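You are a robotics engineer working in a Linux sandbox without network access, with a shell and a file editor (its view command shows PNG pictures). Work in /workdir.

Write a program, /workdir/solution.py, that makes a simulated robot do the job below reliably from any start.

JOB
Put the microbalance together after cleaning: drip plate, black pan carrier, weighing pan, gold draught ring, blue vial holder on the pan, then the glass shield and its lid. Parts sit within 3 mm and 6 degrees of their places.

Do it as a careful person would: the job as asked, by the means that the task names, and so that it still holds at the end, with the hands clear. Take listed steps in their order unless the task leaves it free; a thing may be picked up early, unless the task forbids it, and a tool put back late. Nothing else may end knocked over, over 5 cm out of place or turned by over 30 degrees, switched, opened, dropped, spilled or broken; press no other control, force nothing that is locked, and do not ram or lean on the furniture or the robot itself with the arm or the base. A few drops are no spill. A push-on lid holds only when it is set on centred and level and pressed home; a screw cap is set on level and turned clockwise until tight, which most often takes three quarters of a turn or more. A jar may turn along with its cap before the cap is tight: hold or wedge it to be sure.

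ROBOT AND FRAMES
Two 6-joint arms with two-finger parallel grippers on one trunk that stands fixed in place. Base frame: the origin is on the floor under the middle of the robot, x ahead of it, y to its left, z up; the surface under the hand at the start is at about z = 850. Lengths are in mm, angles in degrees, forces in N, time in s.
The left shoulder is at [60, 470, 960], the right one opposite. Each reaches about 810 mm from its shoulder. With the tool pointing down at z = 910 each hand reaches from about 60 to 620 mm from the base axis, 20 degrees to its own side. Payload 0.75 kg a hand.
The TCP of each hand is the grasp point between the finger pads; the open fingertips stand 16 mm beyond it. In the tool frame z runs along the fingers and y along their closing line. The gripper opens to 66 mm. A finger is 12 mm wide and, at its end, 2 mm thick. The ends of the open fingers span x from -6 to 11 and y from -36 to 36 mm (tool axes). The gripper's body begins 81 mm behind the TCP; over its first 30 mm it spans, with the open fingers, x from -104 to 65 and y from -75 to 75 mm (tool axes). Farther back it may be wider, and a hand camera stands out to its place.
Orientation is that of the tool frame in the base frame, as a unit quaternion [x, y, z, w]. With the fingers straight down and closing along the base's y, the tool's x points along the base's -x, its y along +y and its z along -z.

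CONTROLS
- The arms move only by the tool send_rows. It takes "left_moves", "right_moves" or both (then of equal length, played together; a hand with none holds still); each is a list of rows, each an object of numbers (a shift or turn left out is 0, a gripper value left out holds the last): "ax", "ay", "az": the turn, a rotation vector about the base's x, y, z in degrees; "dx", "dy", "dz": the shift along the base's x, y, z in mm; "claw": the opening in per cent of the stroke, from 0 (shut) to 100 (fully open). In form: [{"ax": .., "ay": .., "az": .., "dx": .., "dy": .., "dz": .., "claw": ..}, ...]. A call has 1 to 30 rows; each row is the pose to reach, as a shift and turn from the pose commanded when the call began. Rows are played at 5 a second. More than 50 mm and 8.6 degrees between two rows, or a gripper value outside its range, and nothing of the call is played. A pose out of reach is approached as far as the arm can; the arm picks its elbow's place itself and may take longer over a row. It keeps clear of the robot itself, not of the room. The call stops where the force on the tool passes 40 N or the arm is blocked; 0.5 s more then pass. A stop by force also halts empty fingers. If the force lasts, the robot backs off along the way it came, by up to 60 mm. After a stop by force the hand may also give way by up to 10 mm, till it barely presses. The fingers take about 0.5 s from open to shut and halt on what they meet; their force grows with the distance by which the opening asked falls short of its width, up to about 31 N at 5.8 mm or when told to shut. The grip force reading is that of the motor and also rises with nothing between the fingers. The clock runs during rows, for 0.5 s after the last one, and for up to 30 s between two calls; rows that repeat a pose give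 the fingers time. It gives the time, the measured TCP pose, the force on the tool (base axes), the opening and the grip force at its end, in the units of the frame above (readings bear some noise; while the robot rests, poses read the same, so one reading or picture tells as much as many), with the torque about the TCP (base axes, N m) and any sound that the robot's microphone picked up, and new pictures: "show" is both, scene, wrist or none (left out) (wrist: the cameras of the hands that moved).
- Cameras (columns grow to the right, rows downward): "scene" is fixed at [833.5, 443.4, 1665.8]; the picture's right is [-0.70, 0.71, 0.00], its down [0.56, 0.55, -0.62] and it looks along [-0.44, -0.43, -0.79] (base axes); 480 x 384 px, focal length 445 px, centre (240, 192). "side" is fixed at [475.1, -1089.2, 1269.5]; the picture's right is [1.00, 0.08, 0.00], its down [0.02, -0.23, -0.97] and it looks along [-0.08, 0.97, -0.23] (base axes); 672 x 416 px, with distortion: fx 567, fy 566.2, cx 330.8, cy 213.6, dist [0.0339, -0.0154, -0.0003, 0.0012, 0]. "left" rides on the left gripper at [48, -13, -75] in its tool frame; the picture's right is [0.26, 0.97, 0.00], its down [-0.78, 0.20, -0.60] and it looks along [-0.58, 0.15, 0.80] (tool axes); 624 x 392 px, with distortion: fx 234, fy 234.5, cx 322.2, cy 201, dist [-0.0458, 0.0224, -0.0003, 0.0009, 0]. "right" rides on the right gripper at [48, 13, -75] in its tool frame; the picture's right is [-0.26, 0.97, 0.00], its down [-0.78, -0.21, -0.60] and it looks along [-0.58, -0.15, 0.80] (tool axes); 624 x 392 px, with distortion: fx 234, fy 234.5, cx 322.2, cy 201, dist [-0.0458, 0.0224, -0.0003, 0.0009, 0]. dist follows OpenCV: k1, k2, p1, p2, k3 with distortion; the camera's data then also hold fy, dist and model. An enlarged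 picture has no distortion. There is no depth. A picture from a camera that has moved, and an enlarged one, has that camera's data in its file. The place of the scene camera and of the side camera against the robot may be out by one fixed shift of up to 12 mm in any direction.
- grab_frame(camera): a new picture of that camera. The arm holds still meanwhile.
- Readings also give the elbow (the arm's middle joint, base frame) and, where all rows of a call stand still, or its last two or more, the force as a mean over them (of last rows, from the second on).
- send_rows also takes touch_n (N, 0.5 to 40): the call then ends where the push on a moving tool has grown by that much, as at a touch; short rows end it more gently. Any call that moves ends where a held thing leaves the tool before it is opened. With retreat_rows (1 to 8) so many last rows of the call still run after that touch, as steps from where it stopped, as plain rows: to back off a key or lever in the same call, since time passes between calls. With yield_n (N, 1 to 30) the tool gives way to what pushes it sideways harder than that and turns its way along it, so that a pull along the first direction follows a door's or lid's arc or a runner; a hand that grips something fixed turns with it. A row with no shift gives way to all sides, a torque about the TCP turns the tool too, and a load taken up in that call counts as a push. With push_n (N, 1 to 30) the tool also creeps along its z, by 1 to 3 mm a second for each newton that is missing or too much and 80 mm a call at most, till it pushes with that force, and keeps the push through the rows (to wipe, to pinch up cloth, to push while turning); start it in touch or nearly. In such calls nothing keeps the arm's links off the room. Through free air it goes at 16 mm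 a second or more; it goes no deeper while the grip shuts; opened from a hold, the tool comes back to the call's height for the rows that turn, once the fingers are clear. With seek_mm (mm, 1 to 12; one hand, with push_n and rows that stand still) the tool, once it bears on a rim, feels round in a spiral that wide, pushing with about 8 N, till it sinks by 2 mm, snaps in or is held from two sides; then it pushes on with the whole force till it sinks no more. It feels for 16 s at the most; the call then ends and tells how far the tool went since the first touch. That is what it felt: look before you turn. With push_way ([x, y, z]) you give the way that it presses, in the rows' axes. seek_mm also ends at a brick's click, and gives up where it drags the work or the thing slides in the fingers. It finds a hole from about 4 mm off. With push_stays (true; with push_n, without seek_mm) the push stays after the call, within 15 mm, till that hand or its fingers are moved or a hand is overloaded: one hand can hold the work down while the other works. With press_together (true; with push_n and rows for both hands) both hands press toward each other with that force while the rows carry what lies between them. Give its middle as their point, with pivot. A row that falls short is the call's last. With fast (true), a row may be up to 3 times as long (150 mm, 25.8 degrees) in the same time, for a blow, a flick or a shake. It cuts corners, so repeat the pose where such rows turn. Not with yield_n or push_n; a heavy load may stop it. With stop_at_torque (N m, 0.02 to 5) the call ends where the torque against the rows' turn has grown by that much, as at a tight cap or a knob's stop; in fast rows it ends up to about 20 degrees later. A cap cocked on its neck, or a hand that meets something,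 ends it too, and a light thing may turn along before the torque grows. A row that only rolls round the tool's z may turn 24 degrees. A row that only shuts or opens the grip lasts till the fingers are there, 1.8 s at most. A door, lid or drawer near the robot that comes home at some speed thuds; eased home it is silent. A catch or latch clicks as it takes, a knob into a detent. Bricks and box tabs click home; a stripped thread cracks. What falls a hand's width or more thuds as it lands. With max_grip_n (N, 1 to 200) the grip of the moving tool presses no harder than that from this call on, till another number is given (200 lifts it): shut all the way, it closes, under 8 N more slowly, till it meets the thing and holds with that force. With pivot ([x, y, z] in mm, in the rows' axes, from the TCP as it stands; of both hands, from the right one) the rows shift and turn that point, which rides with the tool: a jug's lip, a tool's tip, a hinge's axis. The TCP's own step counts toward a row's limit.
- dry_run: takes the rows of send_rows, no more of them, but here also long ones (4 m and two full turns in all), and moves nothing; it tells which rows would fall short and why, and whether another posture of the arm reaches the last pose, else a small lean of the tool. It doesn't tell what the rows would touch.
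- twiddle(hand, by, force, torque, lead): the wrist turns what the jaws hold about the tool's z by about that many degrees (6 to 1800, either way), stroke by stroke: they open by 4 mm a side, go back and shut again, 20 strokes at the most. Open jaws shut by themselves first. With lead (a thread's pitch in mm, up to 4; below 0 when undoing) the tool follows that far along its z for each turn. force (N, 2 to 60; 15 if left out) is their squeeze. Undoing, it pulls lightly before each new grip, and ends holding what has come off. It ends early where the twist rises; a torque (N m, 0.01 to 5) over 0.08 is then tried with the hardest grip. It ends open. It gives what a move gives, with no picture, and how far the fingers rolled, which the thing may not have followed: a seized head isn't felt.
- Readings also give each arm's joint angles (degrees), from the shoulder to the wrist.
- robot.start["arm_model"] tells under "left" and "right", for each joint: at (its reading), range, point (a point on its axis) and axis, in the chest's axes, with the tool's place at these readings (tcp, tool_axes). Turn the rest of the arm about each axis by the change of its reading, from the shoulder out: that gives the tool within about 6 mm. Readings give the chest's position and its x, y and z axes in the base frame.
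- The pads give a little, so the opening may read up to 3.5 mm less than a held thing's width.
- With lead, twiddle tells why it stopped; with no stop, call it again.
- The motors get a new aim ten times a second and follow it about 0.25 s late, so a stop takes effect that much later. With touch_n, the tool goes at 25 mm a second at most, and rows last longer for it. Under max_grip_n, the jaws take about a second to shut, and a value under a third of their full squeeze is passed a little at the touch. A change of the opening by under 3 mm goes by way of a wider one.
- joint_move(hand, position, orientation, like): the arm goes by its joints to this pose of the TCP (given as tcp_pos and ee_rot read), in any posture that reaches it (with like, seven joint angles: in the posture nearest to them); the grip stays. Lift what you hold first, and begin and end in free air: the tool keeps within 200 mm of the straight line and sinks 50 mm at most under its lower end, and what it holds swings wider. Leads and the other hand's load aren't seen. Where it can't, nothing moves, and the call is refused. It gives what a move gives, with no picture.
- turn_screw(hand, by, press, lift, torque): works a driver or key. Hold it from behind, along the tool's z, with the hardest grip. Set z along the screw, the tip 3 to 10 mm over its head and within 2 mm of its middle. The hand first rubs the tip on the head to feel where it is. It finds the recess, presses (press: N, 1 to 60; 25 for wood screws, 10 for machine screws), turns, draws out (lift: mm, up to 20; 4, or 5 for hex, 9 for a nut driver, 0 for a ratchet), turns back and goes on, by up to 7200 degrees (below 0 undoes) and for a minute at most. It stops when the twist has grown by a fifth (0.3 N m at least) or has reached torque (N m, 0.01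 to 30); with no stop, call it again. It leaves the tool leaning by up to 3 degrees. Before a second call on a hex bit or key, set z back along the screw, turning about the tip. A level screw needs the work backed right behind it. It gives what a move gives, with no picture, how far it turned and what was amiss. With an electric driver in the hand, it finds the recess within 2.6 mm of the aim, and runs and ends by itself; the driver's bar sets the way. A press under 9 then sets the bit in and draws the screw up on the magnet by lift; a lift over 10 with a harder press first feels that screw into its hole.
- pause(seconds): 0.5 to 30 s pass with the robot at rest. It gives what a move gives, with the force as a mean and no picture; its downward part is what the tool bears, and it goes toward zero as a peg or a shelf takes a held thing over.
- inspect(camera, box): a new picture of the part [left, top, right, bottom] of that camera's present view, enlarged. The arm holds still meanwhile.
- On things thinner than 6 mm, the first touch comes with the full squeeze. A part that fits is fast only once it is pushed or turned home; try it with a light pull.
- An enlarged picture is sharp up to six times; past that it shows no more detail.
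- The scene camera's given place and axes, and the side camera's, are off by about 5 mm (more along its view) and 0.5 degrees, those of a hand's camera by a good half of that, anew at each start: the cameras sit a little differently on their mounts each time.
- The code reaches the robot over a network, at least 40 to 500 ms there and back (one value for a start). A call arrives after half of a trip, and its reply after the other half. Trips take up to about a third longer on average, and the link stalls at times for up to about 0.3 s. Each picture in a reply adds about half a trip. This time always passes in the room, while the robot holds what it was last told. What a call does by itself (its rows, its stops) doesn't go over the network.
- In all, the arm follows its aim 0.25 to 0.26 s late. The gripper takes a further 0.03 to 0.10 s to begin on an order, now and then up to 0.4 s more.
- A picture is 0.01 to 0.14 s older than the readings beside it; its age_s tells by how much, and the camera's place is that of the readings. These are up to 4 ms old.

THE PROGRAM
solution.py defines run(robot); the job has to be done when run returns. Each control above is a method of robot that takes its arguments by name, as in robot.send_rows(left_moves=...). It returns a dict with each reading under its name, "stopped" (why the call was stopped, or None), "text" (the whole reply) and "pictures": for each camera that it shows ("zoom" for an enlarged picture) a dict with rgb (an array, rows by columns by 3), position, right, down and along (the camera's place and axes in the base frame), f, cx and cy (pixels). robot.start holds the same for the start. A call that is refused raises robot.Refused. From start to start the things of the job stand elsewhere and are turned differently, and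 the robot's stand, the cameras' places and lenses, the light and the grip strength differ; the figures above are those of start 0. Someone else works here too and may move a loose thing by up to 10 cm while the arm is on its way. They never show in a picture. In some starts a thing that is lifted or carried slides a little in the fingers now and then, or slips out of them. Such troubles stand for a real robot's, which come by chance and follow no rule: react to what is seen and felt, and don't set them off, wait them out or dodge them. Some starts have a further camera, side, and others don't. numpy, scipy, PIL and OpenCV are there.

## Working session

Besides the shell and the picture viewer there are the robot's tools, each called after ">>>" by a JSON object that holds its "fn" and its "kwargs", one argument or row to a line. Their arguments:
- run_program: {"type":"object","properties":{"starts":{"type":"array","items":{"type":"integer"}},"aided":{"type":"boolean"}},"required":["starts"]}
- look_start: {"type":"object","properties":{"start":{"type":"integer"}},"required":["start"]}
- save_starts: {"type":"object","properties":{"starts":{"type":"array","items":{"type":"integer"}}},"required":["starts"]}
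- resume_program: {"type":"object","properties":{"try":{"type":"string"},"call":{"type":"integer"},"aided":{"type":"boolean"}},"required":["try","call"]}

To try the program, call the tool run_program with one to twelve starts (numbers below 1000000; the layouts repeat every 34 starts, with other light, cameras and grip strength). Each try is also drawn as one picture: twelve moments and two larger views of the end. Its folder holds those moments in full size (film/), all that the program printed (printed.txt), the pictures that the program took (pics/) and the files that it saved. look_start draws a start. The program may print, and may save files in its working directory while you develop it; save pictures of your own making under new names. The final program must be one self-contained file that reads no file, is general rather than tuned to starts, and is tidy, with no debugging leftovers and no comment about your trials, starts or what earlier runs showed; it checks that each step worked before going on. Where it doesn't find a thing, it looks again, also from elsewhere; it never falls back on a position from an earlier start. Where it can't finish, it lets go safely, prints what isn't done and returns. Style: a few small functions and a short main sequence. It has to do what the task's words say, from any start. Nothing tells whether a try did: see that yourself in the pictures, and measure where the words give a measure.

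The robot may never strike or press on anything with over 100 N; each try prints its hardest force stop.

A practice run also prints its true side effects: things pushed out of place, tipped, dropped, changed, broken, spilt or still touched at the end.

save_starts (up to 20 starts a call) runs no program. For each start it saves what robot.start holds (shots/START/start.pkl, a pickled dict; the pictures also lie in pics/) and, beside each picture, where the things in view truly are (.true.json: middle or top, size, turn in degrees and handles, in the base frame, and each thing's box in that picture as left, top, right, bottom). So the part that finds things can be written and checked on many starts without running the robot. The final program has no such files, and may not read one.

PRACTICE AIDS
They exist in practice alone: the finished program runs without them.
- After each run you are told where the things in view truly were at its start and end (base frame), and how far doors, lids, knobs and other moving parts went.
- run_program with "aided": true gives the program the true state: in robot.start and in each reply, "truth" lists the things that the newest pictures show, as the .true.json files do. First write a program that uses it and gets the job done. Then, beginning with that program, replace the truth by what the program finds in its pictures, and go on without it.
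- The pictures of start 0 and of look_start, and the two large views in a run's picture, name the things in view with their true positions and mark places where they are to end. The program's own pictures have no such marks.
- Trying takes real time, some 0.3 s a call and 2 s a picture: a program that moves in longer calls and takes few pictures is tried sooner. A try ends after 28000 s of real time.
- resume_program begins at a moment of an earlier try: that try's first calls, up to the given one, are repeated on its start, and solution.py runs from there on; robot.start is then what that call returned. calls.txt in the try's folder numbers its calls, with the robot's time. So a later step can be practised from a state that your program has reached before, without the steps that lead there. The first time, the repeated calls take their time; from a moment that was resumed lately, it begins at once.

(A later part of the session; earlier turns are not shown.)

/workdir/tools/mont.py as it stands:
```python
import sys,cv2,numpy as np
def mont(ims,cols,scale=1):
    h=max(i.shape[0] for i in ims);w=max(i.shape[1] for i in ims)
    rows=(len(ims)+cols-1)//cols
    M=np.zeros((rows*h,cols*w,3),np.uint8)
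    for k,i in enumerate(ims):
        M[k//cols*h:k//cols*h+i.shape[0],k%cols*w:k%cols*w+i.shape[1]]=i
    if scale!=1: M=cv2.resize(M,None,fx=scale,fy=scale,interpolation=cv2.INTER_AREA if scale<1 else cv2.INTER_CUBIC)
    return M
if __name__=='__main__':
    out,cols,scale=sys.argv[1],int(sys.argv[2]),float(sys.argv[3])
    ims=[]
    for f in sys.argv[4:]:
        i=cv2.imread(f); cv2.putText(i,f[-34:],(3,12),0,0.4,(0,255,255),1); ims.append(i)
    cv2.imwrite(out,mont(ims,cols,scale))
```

```bash
cd /workdir; cat src/7_plan.py src/8_handle.py; cat dev/hook.py dev/x_noside.py tools/build.py
```

```text
# ---------------------------------------------------------------- choosing grips and ways

TILTS = (10, 20, 30, 35, 40, 45, 50, 55, 60, 70, 90, 130, 135)
CLEAR, WELL_CLEAR = 15, 26  # the room that a hand needs when it has just been sighted, and on its way
Move = namedtuple('Move', 'cost arm grip start end')


def grips(part, slant):
    """Poses of the tool in the frame of a part that leans that far. The more it tilts, the less deep it grips."""
    shape = part.shape
    tilts = [tilt for tilt in TILTS if slant - 60 <= tilt <= max(60, 0 if shape.wall else slant + 5)]
    for tilt, side, roll in itertools.product(tilts, (1, -1) if shape.wall else (0,), (0, 180)[:1 + (slant > 35)]):
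        axes, pad = euler('YZ', 180 - tilt, roll), shape.pad
        if side:
            pad = max(pad, part.height - 0.45 * (70 - tilt))
        if tilt > 90:
            pad = min(pad, part.height - 9)
        yield pose([0, side * shape.wall, pad] - axes @ PAD, axes)


def spun(T):
    """The poses that a part has as well when it has this one."""
    return [T @ pose(axes=euler('Z', spin)) for spin in range(0, 360, 15)]


def laid(part, place, slant):
    return [part.lying(place, slant, heading) for heading in range(0, 360, 15)]


def strain(q):
    """What a posture costs for being near the joints' limits, full stretch or a straight wrist."""
    spare = np.array([q[2] - 20, 150 - q[2], q[4] - 15, WRIST_BEND - 2 - q[4], 100 - abs(q[3]), 160 - abs(q[5]), 78 - q[1]])
    return np.inf if spare.min() < 0 else (((18 - spare[:4]).clip(0) / 5) ** 2).sum()


def best_hold(bench, arm, part, grip, poses):
    """The cheapest of the part's poses to hold it in: the cost, and the pose of the tool."""
    def ease(T):
        heading = (bearing(T[:3, 1]) - bearing(T[:3, 3] - arm.shoulder) + 90) % 360 - 180
        lifted = raised(T, part.shape.hover - part.shape.seat + 10)
        beyond = 8 * max(0, norm(arm.wrist(lifted)) + 4 - REACH) + 200 * (arm.joints(lifted)[4] > WRIST_BEND - 2)
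        return strain(arm.joints(T)) + beyond + (heading / 35) ** 2 + ((160 - lean(T)) / 14) ** 2 + (12 * T[2, 1]) ** 2

    others, points = bench.resting(but=part) + [bench.room], arm.skin(part.shape.jaw)
    far = norm(points - PAD, axis=1)
    wanted, best = np.minimum(2 + 0.12 * far, CLEAR), (np.inf, None)
    for cost, T in sorted(((ease(T @ grip), T @ grip) for T in poses), key=lambda hold: hold[0]):
        if cost < min(best[0], 150):
            placed = apply(T, points)
            gap = np.minimum(gaps(placed, others), bench.room.distance(placed + 70 * UP))
            if norm((poses[0][:3, 3] - bench.balance.place)[:2]) < 40:
                gap[far < 25] = CLEAR
            cost += max(0, (wanted - gap).max()) ** 2 / 2 + 200 * (gap.min() < 0.5)
            best = min(best, (cost, T), key=lambda hold: hold[0])
    return best


def best_move(bench, part, start, ends):
    """The cheapest way for one hand to take the part from a pose to one of some others."""
    best = Move(np.inf, None, None, None, None)
    starts = spun(pose(start[:3, 3], euler('ZY', bearing(start[:3, 2]), lean(start))))
    for arm, grip in itertools.product(bench.arms, grips(part, lean(start))):
        cost, holds = 3 * sum(move.arm is arm and np.allclose(move.grip, grip) for move in part.failed) ** 2, []
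        for poses in (starts, ends):
            if cost < best.cost:
                more, T = best_hold(bench, arm, part, grip, poses)
                cost, holds = cost + more, holds + [T]
        if cost < best.cost:
            best = Move(cost, arm, grip, *holds)
    return best


def free_spots(bench, part, count=5):
    """Places on the bench that both arms reach and where the part would stand clear of everything."""
    (x0, y0), (x1, y1) = WORKTOP + np.array([[20], [-20]]) + part.radius * np.array([[1], [-1]])
    spots = apply(bench.balance.T, box(np.arange(x0, x1, 10), np.arange(y0, y1, 10), [0]))
    room = np.min([gaps(spots + z * UP, bench.resting(but=part)) for z in (8, 40)], axis=0) - part.radius
    far = np.max([norm((spots - arm.shoulder)[:, :2], axis=1) for arm in bench.arms], axis=0)
    chosen = []
    for i in np.argsort(far - 4 * room.clip(0, 50)):
        if room[i] > 14 and all(norm(spots[i] - spot) > 45 for spot in chosen) and len(chosen) < count:
            chosen.append(spots[i])
    return chosen


def next_move(bench, part):
    """Straight to the seat if one hand can do that well, else to a spot from where it can.

    A fallen part is stood up on the bench first, or if no hand can do that, laid so that one can.
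    """
    seat = spun(pose(bench.seat(part)))
    starts = [(0, part.T)] + [(40, part.reversed())] * (part.fallen and part.name in ALIKE_AT_BOTH_ENDS)
    best = Move(np.inf, None, None, None, None) if part.fallen else best_move(bench, part, part.T, seat)
    spots = free_spots(bench, part) if best.cost > 15 else []
    for slant, (cost, start), spot in itertools.product((0, *part.shape.slants[:part.fallen]), starts, spots):
        cost += 60 if slant else 15
        move = best_move(bench, part, start, laid(part, spot, slant)) if cost < best.cost else best
        if cost + move.cost < best.cost:
            then = best_move(bench, part, move.end @ inv(move.grip), spun(pose(spot)) if slant else seat)
            best = min(best, move._replace(cost=cost + move.cost + then.cost), key=lambda move: move.cost)
    if best.cost > 250:
        raise Trouble('no hand can get at the ' + part.name)
    trace('plan', part.name, best.arm.side, 'cost', round(best.cost, 1), 'to', *brief(best.end @ inv(best.grip)), 'tilt', round(180 - lean(best.grip)), 'from', *brief(best.start @ inv(best.grip)), best.arm.joints(best.start), best.arm.joints(best.end))  #DBG
    return best


def clearance(bench, arm, poses):
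    points = arm.skin(arm.opening, arm.load)
    return gaps(np.vstack([apply(T, points) for T in poses]), bench.resting() + [bench.room]).min()


def backed_off(bench, arm, T, way=UP):
    """The nearest pose from T in that direction at which the hand and its load are well clear of everything."""
    poses = {far: arm.within_reach(pose(unit(way) * far) @ T) for far in range(0, 160, 5)}
    return poses[max(poses, key=lambda far: min(WELL_CLEAR, clearance(bench, arm, [poses[far]])) - far / 15)]


def route(bench, arm, goal, level, back):
    """A way up to a level, across (drawn in by `back` at the middle) and down; and the room that it leaves."""
    start = arm.tool.T
    first, last = (arm.within_reach(raised(T, max(0, level - T[2, 3]))) for T in (start, goal))
    a, b = arm.joints(first), arm.joints(last)
    middle = arm.true_pose((a + b) / 2)
    middle = arm.joints(pose((*(-back * unit(arm.wrist(middle)[:2])), 0)) @ middle)
    rise, fall = arm.line(start, first), arm.line(last, goal)
    room = [WELL_CLEAR, clearance(bench, arm, map(arm.true_pose, np.linspace([a, middle], [middle, b], 16).reshape(-1, 6)))]
    for end, way in ((start, rise), (goal, fall)):
        tight = max(0, CLEAR - clearance(bench, arm, [end]))
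        room.append(clearance(bench, arm, map(arm.true_pose, way)) + tight + WELL_CLEAR - CLEAR)
    return [*rise, middle, b, *fall], min(room)


def travel(bench, arm, goal):
    """Moves the hand to the goal: an empty one high over all parts, a loaded one slowly and as low as is clear."""
    lowest = min(arm.tool.place[2], goal[2, 3]) if arm.load else BENCH_Z + 150
    ways = {(up, back): route(bench, arm, goal, lowest + up, back) for up in range(0, 240, 20) for back in (0, 70)}
    up, back = max(ways, key=lambda way: ways[way][1] - sum(way) / 30)
    path, room = ways[up, back]
    trace('travel', arm.side, up, back, round(room, 1))  #DBG
    if room < 3:
        raise Trouble('there is no clear way for the %s hand' % arm.side)
    arm.drive(path, 16 if arm.load else 32)
    trace('    left', arm.miss(goal, PAD))  #DBG


def fly_over(bench, arm, place):
    """Brings the hand to where its camera looks down on a place and all round it."""
    poses = [pose((*place[:2], BENCH_Z), euler('ZY', bearing(place - arm.shoulder), 180 - tilt)) @ pose((0, 0, -200))
             for tilt in (45, 30, 15, 0)]
    T = min(poses, key=lambda T: strain(arm.joints(T)) + abs(lean(T) - 160) / 10)
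    travel(bench, arm, backed_off(bench, arm, T, -T[:3, 2]))


def park(bench, arm):
    """Draws the arm back to where it is out of the other's way and hides least from the fixed cameras."""
    outward = np.sign(arm.shoulder[1])
    worktop = box(np.arange(220, 640, 40), np.arange(-280, 520, 40), [BENCH_Z + 30])

    def hidden(q):
        arm.pose_links(q)
        return sum(np.any([solid.hides(worktop, camera.place) for solid in arm.links], axis=0).sum()
                   for camera in bench.cameras) + abs(q[0]) / 10

    q = min((np.array([outward * turn, -12, 100, 0, 92, 0]) for turn in (0, 30, 60, 90)), key=hidden)
    arm.pose_links(arm.q)
    if abs(q - arm.q).max() > 8:
        travel(bench, arm, arm.true_pose(q))


# ---------------------------------------------------------------- handling

def holds(arm, part):
    return max(0.4, part.shape.width - 3.5) < arm.opening < part.shape.width + 2.5


def level_at(arm, place):
    """The pose of the tool that holds its load level at a place, turned as it is now."""
    part = arm.load
    T = twist(unit(np.cross(part.T[:3, 2], UP)) * lean(part.T), 0, part.place) @ arm.tool.T
    return pose(place - part.place) @ T


def rise(bench, arm, way=UP):
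    arm.drive(arm.line(arm.tool.T, backed_off(bench, arm, arm.tool.T, way)), step=8)


def close_on(arm, part):
    """Shuts the jaws, which square the part up between them."""
    arm.jaws(0)
    trace('grip', part.name, arm.opening, apply(inv(part.T), apply(arm.tool.T, PAD)))  #DBG
    if not holds(arm, part):
        arm.jaws(part.shape.jaw)
        raise Trouble('the hand missed the ' + part.name)
    arm.load, arm.taken_at = part, (arm.tool.local, arm.tool.T)
    part.attach(arm.tool)
    axis, pad = part.local[:3, 2], apply(inv(part.local), PAD)
    part.local = twist(np.cross([0, 1, 0], axis) * np.degrees(axis[1]), 0, PAD) @ part.local
    aside = apply(part.local, (0, 0, pad[2]))[1]
    part.local = pose((0, np.sign(aside) * part.shape.wall - aside, 0)) @ part.local


def let_go(arm):
    part, arm.load = arm.load, None
    part.attach(None)
    arm.jaws(min(part.shape.jaw, part.shape.width + 8))


def pick(bench, part, move):
    """Comes down on the part along its axis, or on a fallen one along the fingers, grips it and lifts it clear."""
    def above(far):
        return pose(up * far) @ part.T @ move.grip

    arm, shape = move.arm, part.shape
    part.put(move.start @ inv(move.grip))
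    up = -move.start[:3, 2] if part.fallen else part.T[:3, 2]
    over = np.argmax(part.distance([apply(above(far), PAD) for far in range(99)]) > 10.5)
    arm.jaws(shape.jaw)
    if not arm.sighted:
        fly_over(bench, arm, part.place)
        bench.sight_hand(arm)
    travel(bench, arm, backed_off(bench, arm, above(over), UP - move.start[:3, 2]))
    bench.sight_part(arm, part, ROUGH)
    arm.shift(above(over + 4), PAD)
    bench.sight_part(arm, part, FINE)
    arm.home_in(above(over), PAD, min(1.5, (shape.jaw - shape.width) / 3))
    arm.lower(above(0), PAD, 9, up)
    if norm(arm.miss(above(0), PAD)) > 4:
        arm.shift(above(over), PAD)
        raise Trouble('the fingers do not get round the ' + part.name)
    close_on(arm, part)
    rise(bench, arm)
    if not holds(arm, part):
        raise Trouble('the %s slipped out' % part.name)


def put(bench, part, move):
    """Carries the part over its place, levels it and lowers it under the cameras' eyes, and lets go when it is down."""
    arm, shape, place = move.arm, part.shape, (move.end @ inv(move.grip))[:3, 3]
    on_seat = place[2] > BENCH_Z + 20
    hover, entry = (shape.hover - shape.seat, shape.entry - shape.seat) if on_seat else (18, 2)
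    travel(bench, arm, backed_off(bench, arm, raised(move.end, hover + 10)))
    bench.sight_load(arm, place, ROUGH)
    arm.home_in(level_at(arm, place + UP * hover), part.local[:3, 3], 1.5)
    arm.lower(level_at(arm, place + UP * (entry + 7)), part.local[:3, 3], stride=12)
    for _ in range(4):
        bench.sight_load(arm, place, FINE)
        arm.home_in(level_at(arm, place + UP * (entry + 4)), part.local[:3, 3], 0.7 if on_seat else 3)
        arm.lower(level_at(arm, place), part.local[:3, 3], stride=5)
        bench.sight_load(arm, place, FINE)
        if part.place[2] < place[2] + (2 if on_seat else 12):
            break
        trace('BLOCKED', part.place - place)  #DBG
        arm.shift(raised(arm.tool.T, place[2] + entry + 7 - part.place[2]), PAD, give=2, step=4)
    else:
        raise Trouble('the %s does not go home' % part.name)
    let_go(arm)
    part.put(pose(np.r_[part.place[:2], place[2]]))
    rise(bench, arm)
    if on_seat:
        bench.check_home(arm, part)


def lay_down(bench, arm, goal):
    """Puts the held part down by feel. It may roll or tip then, so it has to be found anew."""
    part = arm.load
    travel(bench, arm, backed_off(bench, arm, goal))
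    arm.lower(raised(goal, -6), PAD, stride=8)
    let_go(arm)
    rise(bench, arm, -goal[:3, 2])
    bench.found.remove(part)


def clear_hands(bench):
    """Draws the hands back. A part that is still held is first put down where it was taken from."""
    for arm in bench.arms:
        if arm.load and arm.opening > 0.4:
            arm.tool.local, origin = arm.taken_at
            lay_down(bench, arm, origin)
        elif arm.load:
            bench.found.remove(arm.load)
            let_go(arm)
        park(bench, arm)


def search_by_hand(bench, part):
    """Looks for a part through the hands' cameras, from over one stretch of the worktop after another."""
    for place in apply(bench.balance.T, box([-60, -200], [-200, 0, 220, 420], [0])):
        arm = min(bench.arms, key=lambda arm: norm(place - arm.shoulder))
        arm.jaws(STROKE)
        fly_over(bench, arm, place)
        bench.find_part([bench.sight_hand(arm)], part)
        park(bench, arm)
        if part in bench.found:
            return
    raise Trouble('the %s is not to be found' % part.name)


def survey(bench):
    if bench.balance not in bench.found:
        bench.find_balance([camera.look() for camera in bench.cameras])
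    bench.update(bench.overview())


def bring(bench, part):
    """Takes the part to its seat, or to a spot from where the next move can."""
    if part not in bench.found:
        search_by_hand(bench, part)
    move = next_move(bench, part)
    part.failed.append(move)
    pick(bench, part, move)
    if lean(move.end @ inv(move.grip)) > 45:
        lay_down(bench, move.arm, move.end)
    else:
        put(bench, part, move)
        part.failed.pop()


def run(robot):
    bench, troubles = Bench(robot), 0
    for _ in range(36):
        try:
            clear_hands(bench)
            survey(bench)
            waiting = [part for part in bench.parts if not part.home]
            if not waiting or troubles >= 15:
                break
            bring(bench, waiting[0])
        except (Trouble, robot.Refused) as trouble:
            trace('TROUBLE', trouble)  #DBG
            print(trouble)
            troubles += 1
    missing = [part.name for part in bench.parts if not part.home]
    print('Not in place: ' + ', '.join(missing) if missing else 'The balance is put together.')
# ======== development hooks (not in the final program)
import pickle as _pk, time as _time, traceback as _tb, io as _io
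np.set_printoptions(suppress=True, precision=1, linewidth=220)
_S = dict(n=0, log=None, robot=None, calls=0, pics=0, truth={})
def trace(*a):
    if _S['log'] is None: _S['log'] = open('trace.txt', 'w')
    print(f"[{_S['calls']}]", *a, file=_S['log'], flush=True)
def brief(g):
    if isinstance(g, np.ndarray) and g.shape == (4, 4): return [g[:3, 3], round(lean(g)), round(bearing(g[:3, 2]))]
    return [x for h in g for x in brief(h)] if isinstance(g, tuple) else [g]
class _P(_pk.Pickler):
    def persistent_id(self, o):
        if isinstance(o, _Spy): return 'robot'
    def reducer_override(self, o):
        if type(o) is View:
            ok, png = cv2.imencode('.png', o.rgb)
            return (dict, (dict(kind='View', png=png.tobytes(), f=o.f, centre=o.centre, camera=o.camera),))
        return NotImplemented
def _frames(bench):
    d = {'balance': bench.balance, **{p.name: p for p in bench.parts}, **{c.name: c for c in bench.cameras}}
    for a in bench.arms: d.update({a.side + '.read': a.read, a.side + '.tool': a.tool, a.side: a.camera})
    return d
def _state(bench, views):
    F = _frames(bench); name = {id(f): k for k, f in F.items()}
    return dict(frames={k: (f.local.copy(), name.get(id(f.parent))) for k, f in F.items()},
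                arms={a.side: (a.opening, a.q.copy(), a.load and a.load.name) for a in bench.arms},
                views=[(v.camera.name, v.f, v.centre, cv2.imencode('.png', v.rgb)[1].tobytes()) for v in views],
                truth=dict(_S['truth']), calls=_S['calls'], found=[name[id(b)] for b in bench.found], home=[p.name for p in bench.parts if p.home])
def before(tag, bench, views, *args):
    _S['before'] = dict(_state(bench, []), args=[getattr(a, 'side', None) or getattr(a, 'name', None) or a for a in args if not isinstance(a, np.ndarray)] + [a for a in args if isinstance(a, np.ndarray)])
def shown(tag, bench, views, bodies, arm=None):
    _S['n'] += 1
    st = _state(bench, views); st['tag'] = tag; st['before'] = _S.pop('before', None)
    _pk.dump(st, open(f"look{_S['n']:03d}.pkl", 'wb'))
    solids = bench.solids()
    txt = ' '.join(f"{getattr(b, 'name', 'balance').split()[-1]}:" + ','.join('%.2f' % match([v], [b], solids) for v in views) for b in bodies)
    if arm: txt += f' bias {arm.tool.local[:3, 3]} {turn_between(np.eye(4), arm.tool.local)}'
    if arm and arm.load:
        p = arm.load; t = _S['truth'].get(p.name); tb = _S['truth'].get('microbalance')
        txt += f' part {p.place - bench.balance.place} lean {lean(p.T):.1f} pad {apply(inv(pose(p.place, p.T[:3,:3] @ euler("Z", bearing((inv(p.T) @ arm.tool.T)[:3, 1]) - 90))), apply(arm.tool.T, PAD))} tilt {180 - lean(inv(p.local)):.1f} roll {np.degrees(np.arcsin(p.local[1, 2])):.1f}'
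        if t and tb: txt += f" TRUE {np.array(t['centre']) - p.T[:3, 2] * p.height / 2 - [tb['centre'][0] + 28, tb['centre'][1], 850]} {t['tilt']}"
    trace(f"look{_S['n']}", tag, txt)
class _Spy:
    def __init__(s, robot): s._r = robot; s.start = robot.start; s.Refused = robot.Refused; s._see(robot.start)
    def _see(s, r):
        for t in r.get('truth') or []:
            o = _S['truth'].get(t['name']); _S['truth'][t['name']] = t
            if o and 'foot_top_z' in t and t['foot_top_z'][0] < 853 and o['foot_top_z'][0] < 853 and norm(np.subtract(o['centre'], t['centre'])) > 3: trace('MOVED', t['name'], o['centre'], t['centre'], t['tilt'])
    def __getattr__(s, k):
        f = getattr(s._r, k)
        def g(**kw):
            r = f(**kw); _S['calls'] += 1; _S['pics'] += len(r.get('pictures') or {}); s._see(r)
            if r.get('stopped'): trace('STOPPED', r['stopped'])
            if 'heard' in r.get('text', '') or 'sound' in r.get('text', ''): trace('SOUND', [l for l in r['text'].split('\n') if 'heard' in l or 'sound' in l])
            if k == 'send_rows':
                _S.setdefault('rows', []).append((_S['calls'], kw, {a: b for a, b in r.items() if a not in ('text', 'truth', 'pictures')}))
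            return r
        return g
_run = run
def run(robot):
    t0 = _time.time(); c0 = _time.process_time()
    try: _run(_Spy(robot))
    except Exception: trace(_tb.format_exc()); print(_tb.format_exc()[-600:])
    _pk.dump(_S.get('rows'), open('rows.pkl', 'wb'))
    print(f"calls {_S['calls']} pics {_S['pics']} real {_time.time() - t0:.0f} cpu {_time.process_time() - c0:.0f}")
# practice only: as if there were no side camera
_main = _run
def _run(robot):
    robot.start = dict(robot.start, pictures={k: v for k, v in robot.start['pictures'].items() if k != 'side'})
    _main(robot)
import os,sys,re
os.chdir('/workdir')
def source(final=False):
    s=''.join(open('src/'+f).read() for f in sorted(os.listdir('src')) if f.endswith('.py'))
    if final: return ''.join(l for l in s.splitlines(True) if '#DBG' not in l)
    return s+'\n\n'+open('dev/hook.py').read()
if __name__=='__main__':
    s=source('final' in sys.argv)
    for a in sys.argv[1:]:
        if a.endswith('.py'): s+='\n'+open(a).read()
    open('solution.py','w').write(s); compile(s,'solution.py','exec'); print(len(s.splitlines()),'lines')
```

```bash
cd /workdir; cat dev/digest.py dev/show.py dev/lib.py dev/t_look.py; ls runs | tail -20
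```

```text
import sys,re,glob,os
# digest.py run [starts]: one line per step
val=lambda k,t:re.search(k+r' (\S+)',t).group(1)
vec=lambda k,t:re.search(k+r' \[(.*?)\]',t).group(1)
for d in sorted(glob.glob(f'/workdir/runs/{sys.argv[1]}_start*')):
    if sys.argv[2:] and d.split('start')[-1] not in sys.argv[2:]: continue
    print('==',os.path.basename(d)); line=''; g=[]; sh=0
    for l in open(d+'/trace.txt'):
        m=re.match(r'\[(\d+)\]\s+(.*)',l)
        if not m: print(l.rstrip()[:200]); continue
        n,t=m.groups(); w=t.split()
        if w[0]=='guess': g.append(float(w[-1])); continue
        if w[0]=='shift': sh+=1; continue
        if w[0] in('joints','left','search'): continue
        pre=f' s{sh}' if sh else ''; sh=0
        if w[0]=='plan':
            to,fr=(int(re.search(k+r' \[.*?\] (\d+)',t).group(1)) for k in('to','from'))
            kind=' LAY' if to>45 else '' if float(vec('to',t).split()[2])>870 else ' RELAY'
            print(line); line=f"[{n}] {w[2]} {w[3][0].upper()}{val('tilt',t)}{kind}{f' FROM{fr}' if fr>3 else ''} c{float(val('cost',t)):.0f}"
        elif w[0]=='travel': line+=pre+(f' room{w[-1]}' if float(w[-1])<20 else '')
        elif w[0].startswith('look'):
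            k=w[0][4:]; sc=f'{max(g):.2f}'[1:]+(f'x{len(g)}' if len(g)>1 else '') if g else ''; g=[]
            if w[1]=='sight_part': line+=f'{pre} P{k}{sc}'
            elif w[1]=='sight_load':
                p=[float(x) for x in re.search(r'part \[(.*?)\]',t).group(1).split()]; tr=re.search(r'TRUE \[(.*?)\]',t)
                e=max(abs(a-float(b)) for a,b in zip(p,tr.group(1).split())) if tr else 0
                line+=f"{pre} L{k}{sc}({p[0]:.1f},{p[1]:.1f},{p[2]:.0f} l{float(val('lean',t)):.0f} t{float(val('tilt',t)):.0f}{f' ERR{e:.1f}' if e>1.3 else ''})"
            elif w[1]=='released': line+=f' R{k}{sc}'
            elif w[1]!='update': line+=f'{pre} {w[1]}{k}{sc}'
        elif w[0]=='grip': line+=f'{pre} G{w[3]}'
        elif w[0]=='result': line+=' => '+re.sub(r'\s+',' ',' '.join(w[3:]))
        else: line+=f'{pre} <<{n} '+re.sub(r'\s+',' ',t)[:110]+'>>'
    print(line)
exec(open('/workdir/dev/lib.py').read())
# show.py run cols scale n[:view][r] ...
run,cols,scale=sys.argv[1],int(sys.argv[2]),float(sys.argv[3]); ims=[]
for a in sys.argv[4:]:
    raw=a.endswith('r'); a=a.rstrip('r'); r=run
    if '/' in a: r,a=a.split('/')
    n,_,k=a.partition(':'); b,V,st=restore(r,int(n))
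    for i,v in enumerate(V):
        if not k or str(i) in k:
            im=draw(v,[] if raw else [b.balance]+b.parts,b.solids(),scale); cv2.putText(im,f'{n} {st["tag"]}',(3,12),0,.45,(0,0,255),1); ims.append(im)
cv2.imwrite('view/a.png',mont(ims,cols))
import sys,os,pickle,types,glob,json,time
os.chdir('/workdir'); sys.path[:0]=['tools']
from build import source
from mont import mont
exec(compile(source(),'solution_dev','exec'))
_S['log']=sys.stdout
def truth_of(s):
    T={}
    for f in glob.glob(f'shots/{s}/pics/*.true.json'):
        for t in json.load(open(f))['things']: T[t['name']]=t
    return T
def start_of(s): return pickle.load(open(f'shots/{s}/start.pkl','rb'))
def true_bench(s):
    b=Bench(types.SimpleNamespace(start=start_of(s))); t=truth_of(s)
    b.balance.put(pose(np.r_[t['microbalance']['centre'][:2], BENCH_Z] + [28, 0, 0]))
    for p in b.parts: p.put(pose(np.r_[t[p.name]['centre'][:2], BENCH_Z]))
    b.found=[b.balance]+b.parts
    return b
_B={}
def restore(run,n,when='after'):
    """bench and views of a logged look"""
    st=pickle.load(open(f'runs/{run}/look{n:03d}.pkl','rb'))
    if 'b' not in _B: _B['b']=Bench(types.SimpleNamespace(start=start_of(0))); _B['cams']={c.name:c for c in _B['b'].cameras}
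    b=_B['b']; S=st['before'] if when=='before' and st.get('before') else st
    b.cameras=[c for k,c in _B['cams'].items() if k in S['frames']]
    F=_frames(b)
    for k,(T,par) in S['frames'].items():
        F[k].local=T.copy()
        if isinstance(F[k],Part): F[k].parent=F[par] if par else None
    for a in b.arms:
        a.opening,a.q,ld=S['arms'][a.side]; a.load=F[ld] if ld else None; a.pose_links(a.q)
        for f,s in zip(a.fingers,(1,-1)): f.local=pose((0,s*a.opening/2,0))
    b.found=[F[k] for k in S['found']] if 'found' in S else [b.balance]+b.parts
    for p in b.parts: p.home=p.name in S.get('home',[])
    V=[View(dict(f=f,cx=c[0]+.5,cy=c[1]+.5,rgb=cv2.imdecode(np.frombuffer(p,np.uint8),1)),F[nm]) for nm,f,c,p in st['views']]
    return b,V,st
def draw(v,bodies,solids,scale=1,col=(0,255,0),sp=7):
    im=cv2.resize(v.rgb[:,:,::-1],None,fx=scale,fy=scale,interpolation=cv2.INTER_CUBIC)
    for b in bodies:
        for p in v.edges(b,solids,sp).pixels: cv2.circle(im,tuple(int(round(x)) for x in ((p+.5)*scale-.5)*16),12,col,-1,cv2.LINE_AA,4)
    return im
def scat(x,y,c=None,title='',W=260,H=200,xl=None,yl=None):
    x,y=np.array(x,float),np.array(y,float); im=np.full((H,W,3),255,np.uint8)
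    xl=xl or np.percentile(x,[1,99])+np.array([-1,1])*.05*np.ptp(x); yl=yl or np.percentile(y,[1,99])+np.array([-1,1])*.05*np.ptp(y)
    f=lambda a,b:(int(np.clip((a-xl[0])/(xl[1]-xl[0]+1e-9),-1,2)*W),int(H-np.clip((b-yl[0])/(yl[1]-yl[0]+1e-9),-1,2)*H))
    cv2.line(im,f(0,yl[0]),f(0,yl[1]),(200,200,200)); cv2.line(im,f(xl[0],0),f(xl[1],0),(200,200,200))
    c=np.zeros(len(x)) if c is None else np.array(c,float); col=cv2.applyColorMap(np.uint8((c-c.min())/(np.ptp(c)+1e-9)*255),cv2.COLORMAP_JET)[:,0]
    for a,b,k in zip(x,y,col): cv2.circle(im,f(a,b),2,k.tolist(),-1)
    cv2.putText(im,'%s x[%.2f %.2f] y[%.2f %.2f]'%(title,*xl,*yl),(2,10),0,.35,(0,0,0)); cv2.rectangle(im,(0,0),(W-1,H-1),(0,0,0)); return im
exec(open('/workdir/dev/lib.py').read())
cv2.setNumThreads(1)
# repeats logged sight_load / sight_part looks with other doubts: t_look.py d1,d2 run/n ...
import io
shown=lambda *a:None
for a in sys.argv[2:]:
    run,n=a.split('/'); out=a
    for doubt in map(float,sys.argv[1].split(',')):
        b,V,st=restore(run,int(n),'before'); args=st['before']['args']
        arm=[x for x in b.arms if x.side==args[0]][0]; _S['log']=io.StringIO(); T0=arm.tool.T
        b.close_ups=lambda *a:(V,[free(c,turn=0.02) for c in b.cameras]); arm.camera.look=lambda *a:V[0]
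        t=time.process_time(); err=''
        try:
            if st['tag']=='sight_load':
                b.sight_load(arm,args[-1],doubt); p=arm.load; tb=st['truth']['microbalance']['centre']
                err='err %.1f'%norm(p.middle-b.balance.place-st['truth'][p.name]['centre']+np.array([tb[0]+28,tb[1],850]))
            else: b.sight_part(arm,[p for p in b.parts if p.name==args[1]][0],doubt)
        except Trouble as e: err='FAIL'
        sc=[float(l.split()[-1]) for l in _S['log'].getvalue().splitlines()]
        out+=f' | d{doubt:g} {max(sc):.2f}x{len(sc)} moved {norm(arm.tool.place-T0[:3,3]):.0f} {err} {time.process_time()-t:.0f}s'
    print(out,flush=True)
014_start2
014_start21
014_start26
014_start3
016_start0
016_start17
016_start22
016_start26
016_start3
016_start5
017_start41
017_start44
017_start46
017_start49
017_start55
017_start56
017_start60
017_start63
017_start65
017_start67
```

```bash
cd /workdir; python dev/digest.py 017 44 46 63 49 | cut -c1-900
```

```text
== 017_start44

[9] plate R30 c2 sight_hand2.56 P3.55 s1 P4.62 s4 G1.8 L5.66(-0.0,-2.8,120 l2 t32) s4 L6.67(-0.6,-0.4,68 l0 t32) s7 L7.66(-0.3,0.7,53 l1 t32) R8.72 => True [-0.3 0.8 -0.1] 0.1
[51] carrier R35 c6 P10.62 s1 P11.73 s2 G36.7 L12.59(10.3,2.5,110 l1 t35) s4 L13.62(-1.0,-0.4,90 l0 t35) s11 L14.57(0.3,0.2,68 l1 t35) R15.64 => True [ 0.3 0.1 -0.4] 0.3
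[93] pan R35 c3 P17.63 s1 P18.63 s4 G49.0 L19.54x15(-6.6,-5.8,128 l2 t36) s3 L20.59(-0.2,-0.9,97 l0 t36) s5 L21.60(0.6,0.8,90 l1 t38) <<121 BLOCKED [0.6 0.8 3. ]>> s1 L22.58(-0.1,-0.1,95 l2 t39) s2 L23.60(-0.1,-0.4,87 l1 t39) R24.58 => True [ 0. -0.3 0.2] 0.3
[138] ring R35 c3 <<141 MOVED draught ring [422.0, -201.0, 873.0] [362.0, -244.0, 873.0] 0>> P26.17x21 <<142 TROUBLE the draught ring is not where it was>> <<148 found draught ring True [ 371. -250.6 850. ] 0 0 TRUE [[362.0, -244.0, 873.0], 0]>>
[148] ring R40 c5 P28.65 s1 P29.73 s6 G62.0 L30.74(-4.5,-13.4,137 l3 t41) s7 L31.65(-0.4,-0.1,65 l0 t41) s3 L32.25x16(0.9,0.5,54 l2 t41) <<179 TROUBLE the draught ring cannot be made out in the hand>> s6 <<194 found draught ring True [ 371.1 -251.6 850. ] 0 0 TRUE [[362.0, -245.0, 873.0], 0]>>
[194] ring R35 c6 P34.63 s1 P35.72 s5 G61.5 L36.73(-4.1,-11.9,142 l2 t36) s6 L37.70(0.1,1.1,67 l3 t36) s4 L38.69(-0.7,-0.0,56 l0 t36) R39.72 => True [-0.6 0.1 -0.4] 0.1
[234] holder R35 c3 P41.66 s1 P42.66 s6 G18.9 L43.47x15(-4.5,-8.7,131 l1 t36 ERR1.7) s3 L44.53x16(-2.1,-0.7,107 l1 t36) s7 L45.44x16(-9.8,-8.8,93 l23 t59 ERR3.3) R46.14x3 => False [-9.8 -8.8 0. ] 0.0 <<269 TROUBLE the vial holder does not sit right>> <<275 found vial holder True [543.8 -13.5 944.2] 2 -104 TRUE [[532.0, -8.0, 965.0], 0]>>
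[275] holder R40 c5 P48.43x21 s1 P49.38x21 s5 G18.9 L50.44x15(-0.4,-2.3,138 l3 t44) s4 L51.39x16(-9.7,-9.4,94 l24 t68 ERR15.9) s8 L52.21x16(-0.2,-0.4,94 l0 t68 ERR21.0) <<307 TROUBLE the vial holder cannot be made out in the hand>> s10 <<326 found vial holder True [589.6 82.5 850. ] 0 0 TRUE [[533.0, -8.0, 965.0], 1]>>
[326] holder L45 c7 sight_hand54.55 P55.26x21 <<331 TROUBLE the vial holder is not where it was>> <<336 found vial holder False [589.6 82.5 850. ] 0 52 TRUE [[533.0, -8.0, 965.0], 1]>> sight_hand57.38x3 sight_hand58.54x14 sight_hand59.77x14 sight_hand60.67x14 sight_hand61.45x13 sight_hand62.59x14 sight_hand63.63x14 sight_hand64.63x14 <<372 TROUBLE the vial holder is not to be found>> <<376 found vial holder False [589.6 82.5 850. ] 0 52 TRUE [[533.0, -8.0, 965.0], 1]>> sight_hand66.48 sight_hand67.54x14 sight_hand68.78x14 sight_hand69.67x12 sight_hand70.46x13 sight_hand71.59x14 sight_hand72.64x14 sight_hand73.63x14 <<412 TROUBLE the vial holder is not to be found>> <<416 found vial holder False [589.6 82.5 850. ] 0 52 TRUE [[533.0, -8.0, 965.0], 1]>> sight_hand75.42x3 sight_hand76.54x14 sight_hand77.77x14 sight_hand78.67x13 sight_hand79.46x14 sight_hand80.60x14 sight_hand81.63x14 sight_h
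== 017_start46
 <<9 found weighing pan True [422.7 43.5 864.1] 179 -105 TRUE [[417.0, 48.0, 857.0], 0]>>
[9] plate L30 c1 sight_hand2.52 P3.53 s1 P4.63 s4 G1.5 L5.62(-2.5,-3.4,104 l2 t31) s5 L6.64(-0.4,-0.8,68 l2 t31) s5 L7.69(-0.0,-0.3,53 l1 t31) R8.70 => True [-0.2 -0.2 -0.1] 0.1
[50] carrier L20 c0 <<52 MOVED pan carrier [297.0, 174.0, 862.0] [318.0, 95.0, 862.0] 0>> P10.08x21 <<54 TROUBLE the pan carrier is not where it was>> <<60 found pan carrier True [323.7 89.1 850. ] 0 0 TRUE [[318.0, 95.0, 862.0], 0]>>
[60] carrier L10 c1 P12.70 s1 P13.72 s5 G36.4 L14.58(-0.6,-5.6,110 l0 t10) s4 L15.56x16(-1.3,-1.2,91 l0 t10) s7 L16.59(0.3,-0.3,68 l1 t10) R17.63 => True [ 0.1 -0.2 -0.1] 0.1
[101] pan R135 LAY FROM179 c88 sight_hand19.58 P20.67 s1 P21.61 s4 G49.1 s8 <<125 MOVED weighing pan [257.0, -5.0, 877.0] [257.0, 0.0, 875.0] 90>> <<126 MOVED weighing pan [257.0, 0.0, 875.0] [258.0, 4.0, 875.0] 90>> <<131 found weighing pan True [473.8 245.5 952.1] 172 -104 TRUE [[258.0, 4.0, 875.0], 90]>>
[131] pan L130 LAY FROM172 c113 P23.12x21 <<135 TROUBLE the weighing pan is not where it was>> <<141 found weighing pan False [473.8 245.5 952.1] 172 -104 TRUE [[258.0, 4.0, 875.0], 90]>> sight_hand25.56 sight_hand26.64x14 sight_hand27.77x14 sight_hand28.64x14 sight_hand29.58x10 sight_hand30.67x14 sight_hand31.66x14 sight_hand32.64x14 <<173 TROUBLE the weighing pan is not to be found>> <<177 found weighing pan False [473.8 245.5 952.1] 172 -104 TRUE [[258.0, 4.0, 875.0], 90]>> sight_hand34.58 sight_hand35.66x14 sight_hand36.77x14 sight_hand37.64x14 sight_hand38.58x10 sight_hand39.67x14 sight_hand40.67x14 sight_hand41.64x14 <<209 TROUBLE the weighing pan is not to be found>> <<213 found weighing pan False [473.8 245.5 952.1] 172 -104 TRUE [[258.0, 4.0, 875.0], 90]>> sight_hand43.57 sight_hand44.66x14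 sight_hand45.77x14 sight_hand46.64x14 sight_hand47.58x10 sight_hand48.66x14 sight_hand49.
[305] pan L45 RELAY FROM90 c38 P66.58x14 s1 P67.66 s4 G49.1 L68.51x15(-235.2,-265.3,21 l3 t44 ERR6.1) s3 L69.53x16(-240.0,-255.8,9 l0 t44 ERR5.8) s3 L70.44x16(-241.1,-255.8,-0 l0 t44 ERR6.8) <<338 found weighing pan True [247.8 -66.9 850. ] 0 0 TRUE [[242.0, -60.0, 857.0], 0]>>
[338] pan L20 c0 P72.62 s1 P73.65 s4 G49.0 L74.57(-0.7,-6.3,119 l1 t20) s3 L75.61(-1.0,-0.5,99 l0 t20) s5 L76.63(0.4,-0.0,87 l1 t20) R77.59 => True [ 0.4 -0.1 0.2] 0.2
[375] ring L30 c1 P79.72 s1 P80.75 s6 G61.7 L81.68(-3.0,-3.6,128 l2 t31) s6 L82.69(-0.1,0.1,68 l2 t31) s4 L83.67(0.4,0.1,55 l1 t32) R84.75 => True [-0. 0.3 -0.2] 0.2
[417] holder L20 c0 P86.68 s1 P87.70 s5 G18.5 L88.54x15(-2.4,-5.0,132 l0 t20) s3 L89.52x16(-0.3,1.3,107 l0 t20) s4 L90.48x16(0.5,-1.2,95 l1 t21) R91.64 => True [ 0.5 -0.8 0.2] 0.1
[454] shield L20 c0 P93.72 s1 P94.77 s6 G2.6 L95.73(9.8,4.8,122 l2 t17) s7 L96.72(0.5,-0.2,67 l1 t17) s4 L97.72(0.0,-0.2,53 l1 t17) R98.76 => True [ 0.3 -0.6 0.1] 0.1
[496] lid L20 c0 P100.75 s1 P101.80 s4 G22.8 L102.66(1.2,5.1,183 l0 t20) s3 L103.68(-0.0,-0.4,157 l0 t20) s2 L104.70(-0.3,-0.2,146 l0 t20) R105.74 => True [-0.4 0.2 0.3] 0.2
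== 017_start49

[9] plate R40 c5 sight_hand2.61 P3.63 s1 P4.67 s4 G2.2 L5.68(-0.0,2.5,118 l2 t42) s6 L6.69(-0.4,0.6,71 l0 t42) s7 L7.76(0.3,-0.4,53 l2 t42) R8.71 => True [ 0.4 -0.4 0. ] 0.1
[52] carrier L50 c10 sight_hand10.57 P11.67 s1 P12.69 s3 G36.3 L13.62(3.6,1.8,127 l3 t50) s6 L14.62(0.8,0.2,94 l1 t50) s7 L15.64(-0.1,-0.4,68 l1 t50) R16.61 => True [-0.3 -0.2 -0. ] 0.3
[94] pan R45 c7 P18.61 s1 P19.63 s4 G49.1 L20.59(5.8,2.4,131 l2 t46) s3 L21.60(-0.8,0.9,100 l1 t46) s11 L22.63(0.1,0.4,89 l2 t48) <<127 BLOCKED [0.1 0.4 2.3]>> s1 L23.62(-0.0,-0.2,95 l3 t48) s4 L24.60(-0.9,0.4,87 l0 t48) R25.58 => True [-0.8 0.3 0.5] 0.1
[145] ring R45 c7 P27.71 s1 P28.73 s7 G62.0 L29.62(8.2,-9.5,118 l4 t45) s8 L30.70(-3.5,2.5,67 l2 t45) s8 L31.68(-0.1,-0.8,55 l0 t45) R32.73 => True [-0.6 -0.8 0.1] 0.3
[193] holder R45 c8 P34.62 s1 P35.64 s5 G17.8 L36.45x15(11.2,-8.7,135 l6 t49 ERR1.5) s4 L37.51x16(-2.7,1.5,108 l4 t45) s5 L38.52x16(1.1,-2.0,95 l0 t45) R39.61 => True [ 1. -1.8 0.7] 1.7
[230] shield L55 c14 P41.63 s1 P42.69 s4 <<240 MOVED glass shield [467.0, 174.0, 900.0] [461.0, 176.0, 902.0] 3>> G3.5 L43.68(8.6,4.0,118 l2 t50) s12 L44.69(-0.6,-1.3,68 l0 t50) s4 L45.67(0.4,-0.8,52 l0 t50) R46.77 => True [ 0.5 -0.6 0.5] 0.1
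[274] lid L55 c13 P48.63 s1 P49.69 s4 G22.9 L50.55x15(9.3,6.3,174 l2 t55) s6 L51.63(-0.5,-1.0,160 l0 t55) s3 L52.68(0.4,-0.8,145 l0 t55) R53.73 => True [ 0.5 -0.7 0.3] 0.1
== 017_start63

[9] plate R20 RELAY c15 sight_hand2.61 P3.59 s1 P4.63 s3 G2.2 L5.69(-225.2,-114.1,50 l2 t21 ERR1.8) s3 L6.72(-222.2,-109.5,9 l2 t21 ERR1.7) s4 L7.71(-223.4,-107.2,1 l1 t21 ERR2.3)
[42] plate L20 c0 sight_hand9.46 P10.43x21 s1 P11.48x21 s3 G2.2 L12.51x15(-0.3,5.8,108 l3 t22) s6 L13.36x16(-0.2,-0.1,71 l1 t22) s6 L14.55x16(0.8,-0.0,52 l0 t24) R15.54 => True [ 0.8 -0.2 -0.1] 0.2
[83] carrier L30 c1 P17.55 s1 P18.57 s3 G36.2 L19.42x15(1.3,2.9,117 l1 t30) s4 L20.48x16(-0.4,0.5,94 l0 t30) s6 L21.57(0.3,-0.1,68 l2 t30) R22.61 => True [ 0.2 -0.2 -0.6] 0.4
[120] pan L30 c3 P24.51 s1 P25.53 s4 G48.3 L26.49x15(10.6,0.9,138 l5 t30) s6 L27.52x16(0.1,-0.3,100 l0 t30) s3 L28.52x16(0.8,-0.2,87 l1 t30) R29.47x3 => True [ 0.7 -0.2 0. ] 0.4
[156] ring R20 RELAY c16 P31.63 s1 P32.79 s5 G61.4 L33.76(-182.3,-102.4,29 l1 t20 ERR1.8) s5 L34.76(-183.5,-98.5,9 l1 t20 ERR1.8) s3 L35.76(-183.1,-98.7,1 l0 t22 ERR1.7)
[190] ring L30 c1 P37.54 s1 P38.59 s5 G62.1 L39.62(-1.9,6.2,130 l0 t30) s8 L40.63(1.0,1.7,66 l2 t30) s6 L41.59(1.0,-1.1,58 l0 t30) <<224 BLOCKED [ 1. -1.1 3.2]>> s1 L42.61(1.8,-0.6,67 l0 t30) s5 L43.58(0.8,-0.9,54 l0 t31) R44.60 => True [ 0.9 -1. -0.5] 0.2
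[243] holder L30 c1 P46.54 s1 P47.55 s4 G17.9 L48.29x15(-0.2,-0.6,128 l1 t31 ERR6.8) <<259 TROUBLE the vial holder cannot be made out in the hand>> s6 <<275 found vial holder True [315.6 -92.2 850. ] 0 0 TRUE [[310.0, -95.0, 870.0], 0]>>
[275] holder L35 c2 P50.53 s1 P51.54 s5 G17.9 L52.33x15(3.0,4.6,131 l2 t34 ERR1.6) s3 L53.42x16(1.0,0.0,108 l0 t34) s7 L54.41x16(-0.0,-0.1,95 l1 t35) R55.52 => True [ 0.4 -0.5 -0.9] 0.6
[315] shield L30 c1 P57.56 s1 P58.62 s5 G3.2 L59.57x15(-4.4,3.3,129 l2 t32) s8 L60.55x16(-0.2,1.1,67 l1 t32) s5 L61.64(0.0,0.4,53 l1 t32) R62.60 => True [0.8 0.1 0. ] 0.8
[357] lid L30 c1 P64.60 s1 P65.67 s4 G23.0 L66.43x15(0.3,2.6,188 l0 t30 ERR1.4) s3 L67.43x16(-0.4,0.7,159 l0 t30 ERR1.4) s5 L68.44x16(0.9,-0.8,146 l0 t30) R69.55 => True [ 0. -1.1 0. ] 1.5
```

```bash
cd /workdir; python dev/show.py 017_start44 4 0.75 31 32 44 45 46; grep -n "look32\|look45\|look46\|look44" runs/017_start44/trace.txt | cut -c1-330
```

```text
397:[179] look32 sight_load ring:0.37,0.00 balance:0.57,0.56 bias [ -1.1 -13.6   2. ] [ 0.4  0.7 -2.4] part [ 0.9  0.5 54.3] lean 1.5 pad [ 0.5  0.2 26.4] tilt 41.3 roll 1.6 TRUE [ 0.4  0.4 55. ] 0
578:[256] look44 sight_load holder:0.52,0.48 balance:0.67,0.74 bias [ -1.3 -14.2   2.1] [ 0.5  0.8 -2.3] part [ -2.1  -0.7 107. ] lean 1.1 pad [ 1.9  0.2 22.7] tilt 36.4 roll 0.4 TRUE [ -2.4  -1.1 107. ] 1
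616:[265] look45 sight_load holder:0.38,0.51 balance:0.66,0.71 bias [ -1.  -14.1   2.1] [ 0.3  0.8 -2.3] part [-9.8 -8.8 93.3] lean 22.9 pad [ 4.5  0.3 28.5] tilt 59.3 roll -0.1 TRUE [-6.5 -5.5 96.6] 0
621:[269] look46 released plate:0.32,0.74 carrier:0.00,0.00 pan:0.17,0.44 ring:0.59,0.67 holder:0.04,0.08 bias [ -1.  -14.1   2.1] [ 0.3  0.8 -2.3]
```

View /workdir/view/a.png

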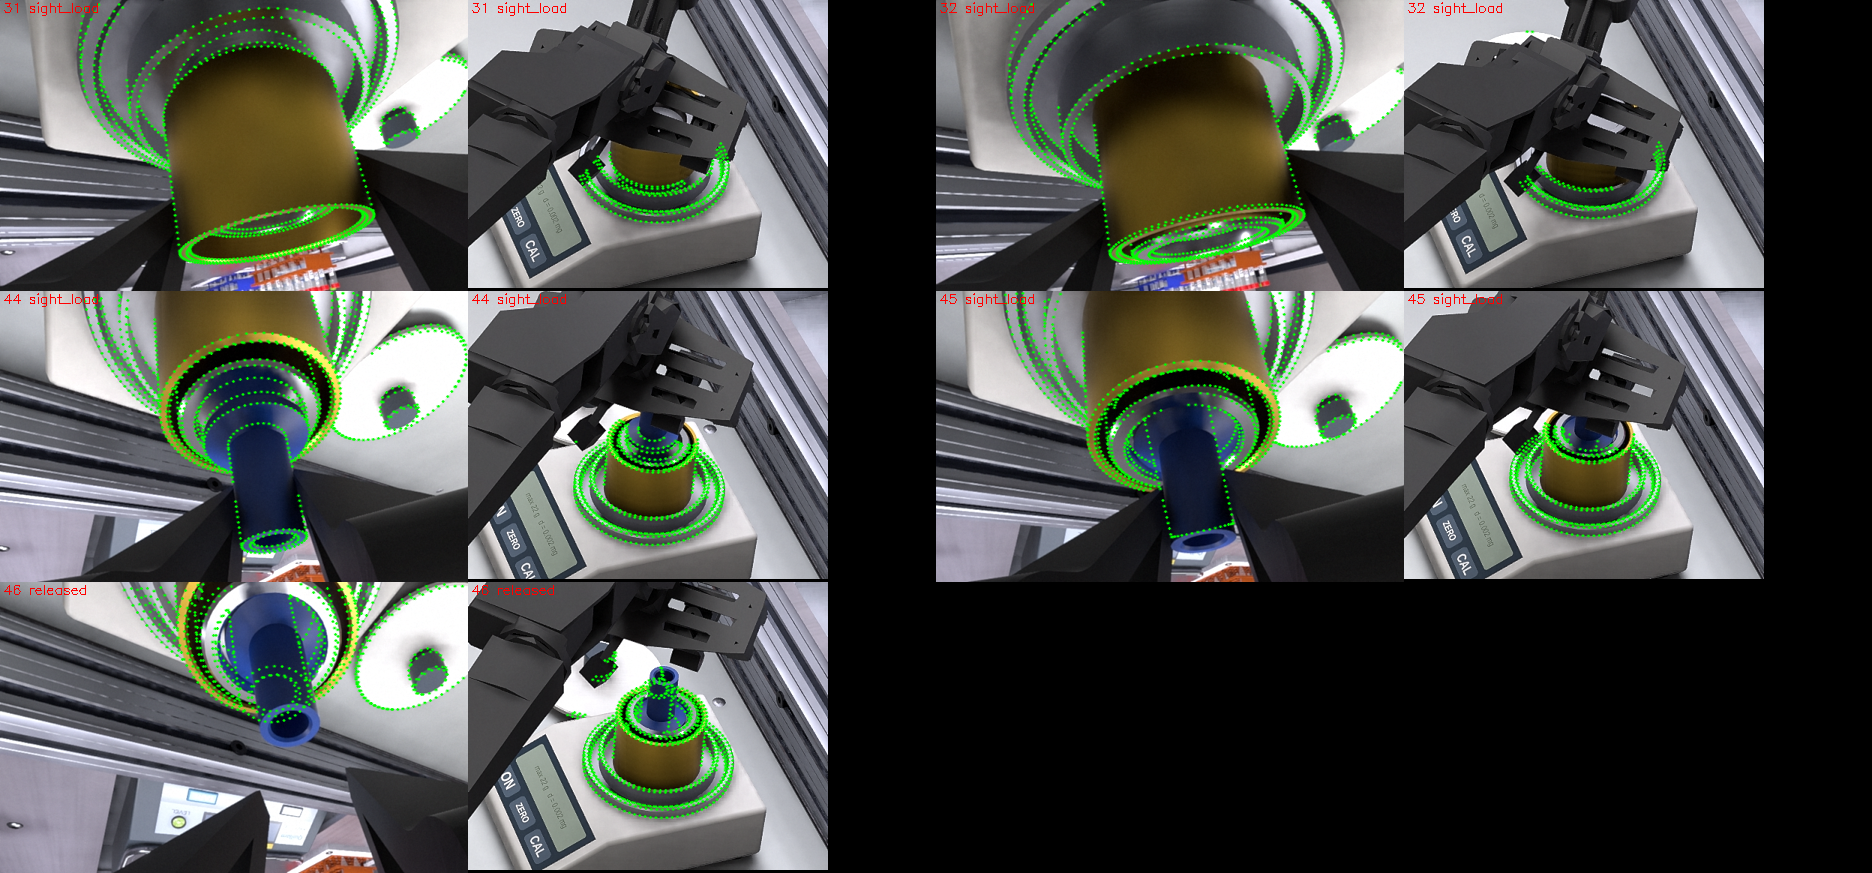

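```bash
cd /workdir; grep -n "search\|guess\|found" runs/017_start46/trace.txt | head -40 | cut -c1-160; python dev/show.py 017_start46 4 0.75 1:12 20 21 25 26 27 28 29
```

```text
7:[5]     guess [488. 186. 850.] 0 0 0.48
8:[9]   search glass shield
9:[9]     guess [337. 480. 850.] 0 0 0 0.5
10:[9]   search shield lid
11:[9]     guess [483. 376. 850.] 0 0 0 0.48
12:[9]     guess [477. 390. 850.] 0 0 0 0.18
13:[9]     guess [539.  -6. 850.] 0 0 0 0.16
14:[9]     guess [483. 376. 850.] 0 0 0.04 0.43
15:[9]     guess [477. 390. 850.] 0 0 0.04 0.43
16:[9]     guess [537.  -4. 850.] 0 0 0.04 0.27
17:[9]     guess [541.  16. 850.] 0 0 0.04 0.15
18:[9]     guess [525.  16. 850.] 0 0 0.04 0.06
19:[9]     guess [331. 166. 850.] 0 0 0.04 0.02
20:[9]     guess [484. 198. 902.] 0 0 0.1 0.3
21:[9]     guess [520.  92. 902.] 0 0 0.1 0.17
22:[9]     guess [458. 224. 995.] 0 0 0.1 0.09
23:[9]     guess [500.  92. 902.] 0 0 0.1 0.09
24:[9]   search draught ring
25:[9]     guess [373. -92. 850.] 0 0 0 0.64
26:[9]   search vial holder
27:[9]     guess [249.  80. 850.] 0 0 0 0.6
28:[9]   search drip plate
29:[9]     guess [533. -10. 850.] 0 0 0 0.53
30:[9]   search pan carrier
31:[9]     guess [303. 168. 850.] 0 0 0 0.67
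32:[9]   search weighing pan
33:[9]     guess [423.  42. 850.] 0 0 0 0.46
34:[9]     guess [ 369. -150.  850.] 0 0 0 0.0
35:[9]     guess [ 387. -150.  850.] 0 0 0 0.0
36:[9]     guess [594.  -38.6 875. ] 90 20 0.04 0.22
37:[9]     guess [218.5 -76.  875. ] 90 180 0.04 0.15
38:[9]     guess [423.  44. 865.] 180 0 0.04 0.48
39:[9]     guess [423.  42. 850.] 0 0 0.04 0.42
40:[9]     guess [214.5 132.  875. ] 90 180 0.04 0.05
41:[9]     guess [ 216.5 -132.   875. ] 90 180 0.04 -0.03
42:[9]     guess [555.   83.4 961.5] 90 20 0.1 0.06
43:[9]     guess [500.  136.  951.5] 180 0 0.1 0.11
44:[9]     guess [486.3 272.8 961.5] 90 -40 0.1 0.28
45:[9]     guess [502.3 226.8 927. ] 90 -40 0.1 0.2
46:[9] found weighing pan True [422.7  43.5 864.1] 179 -105 TRUE [[417.0, 48.0, 857.0], 0]
```

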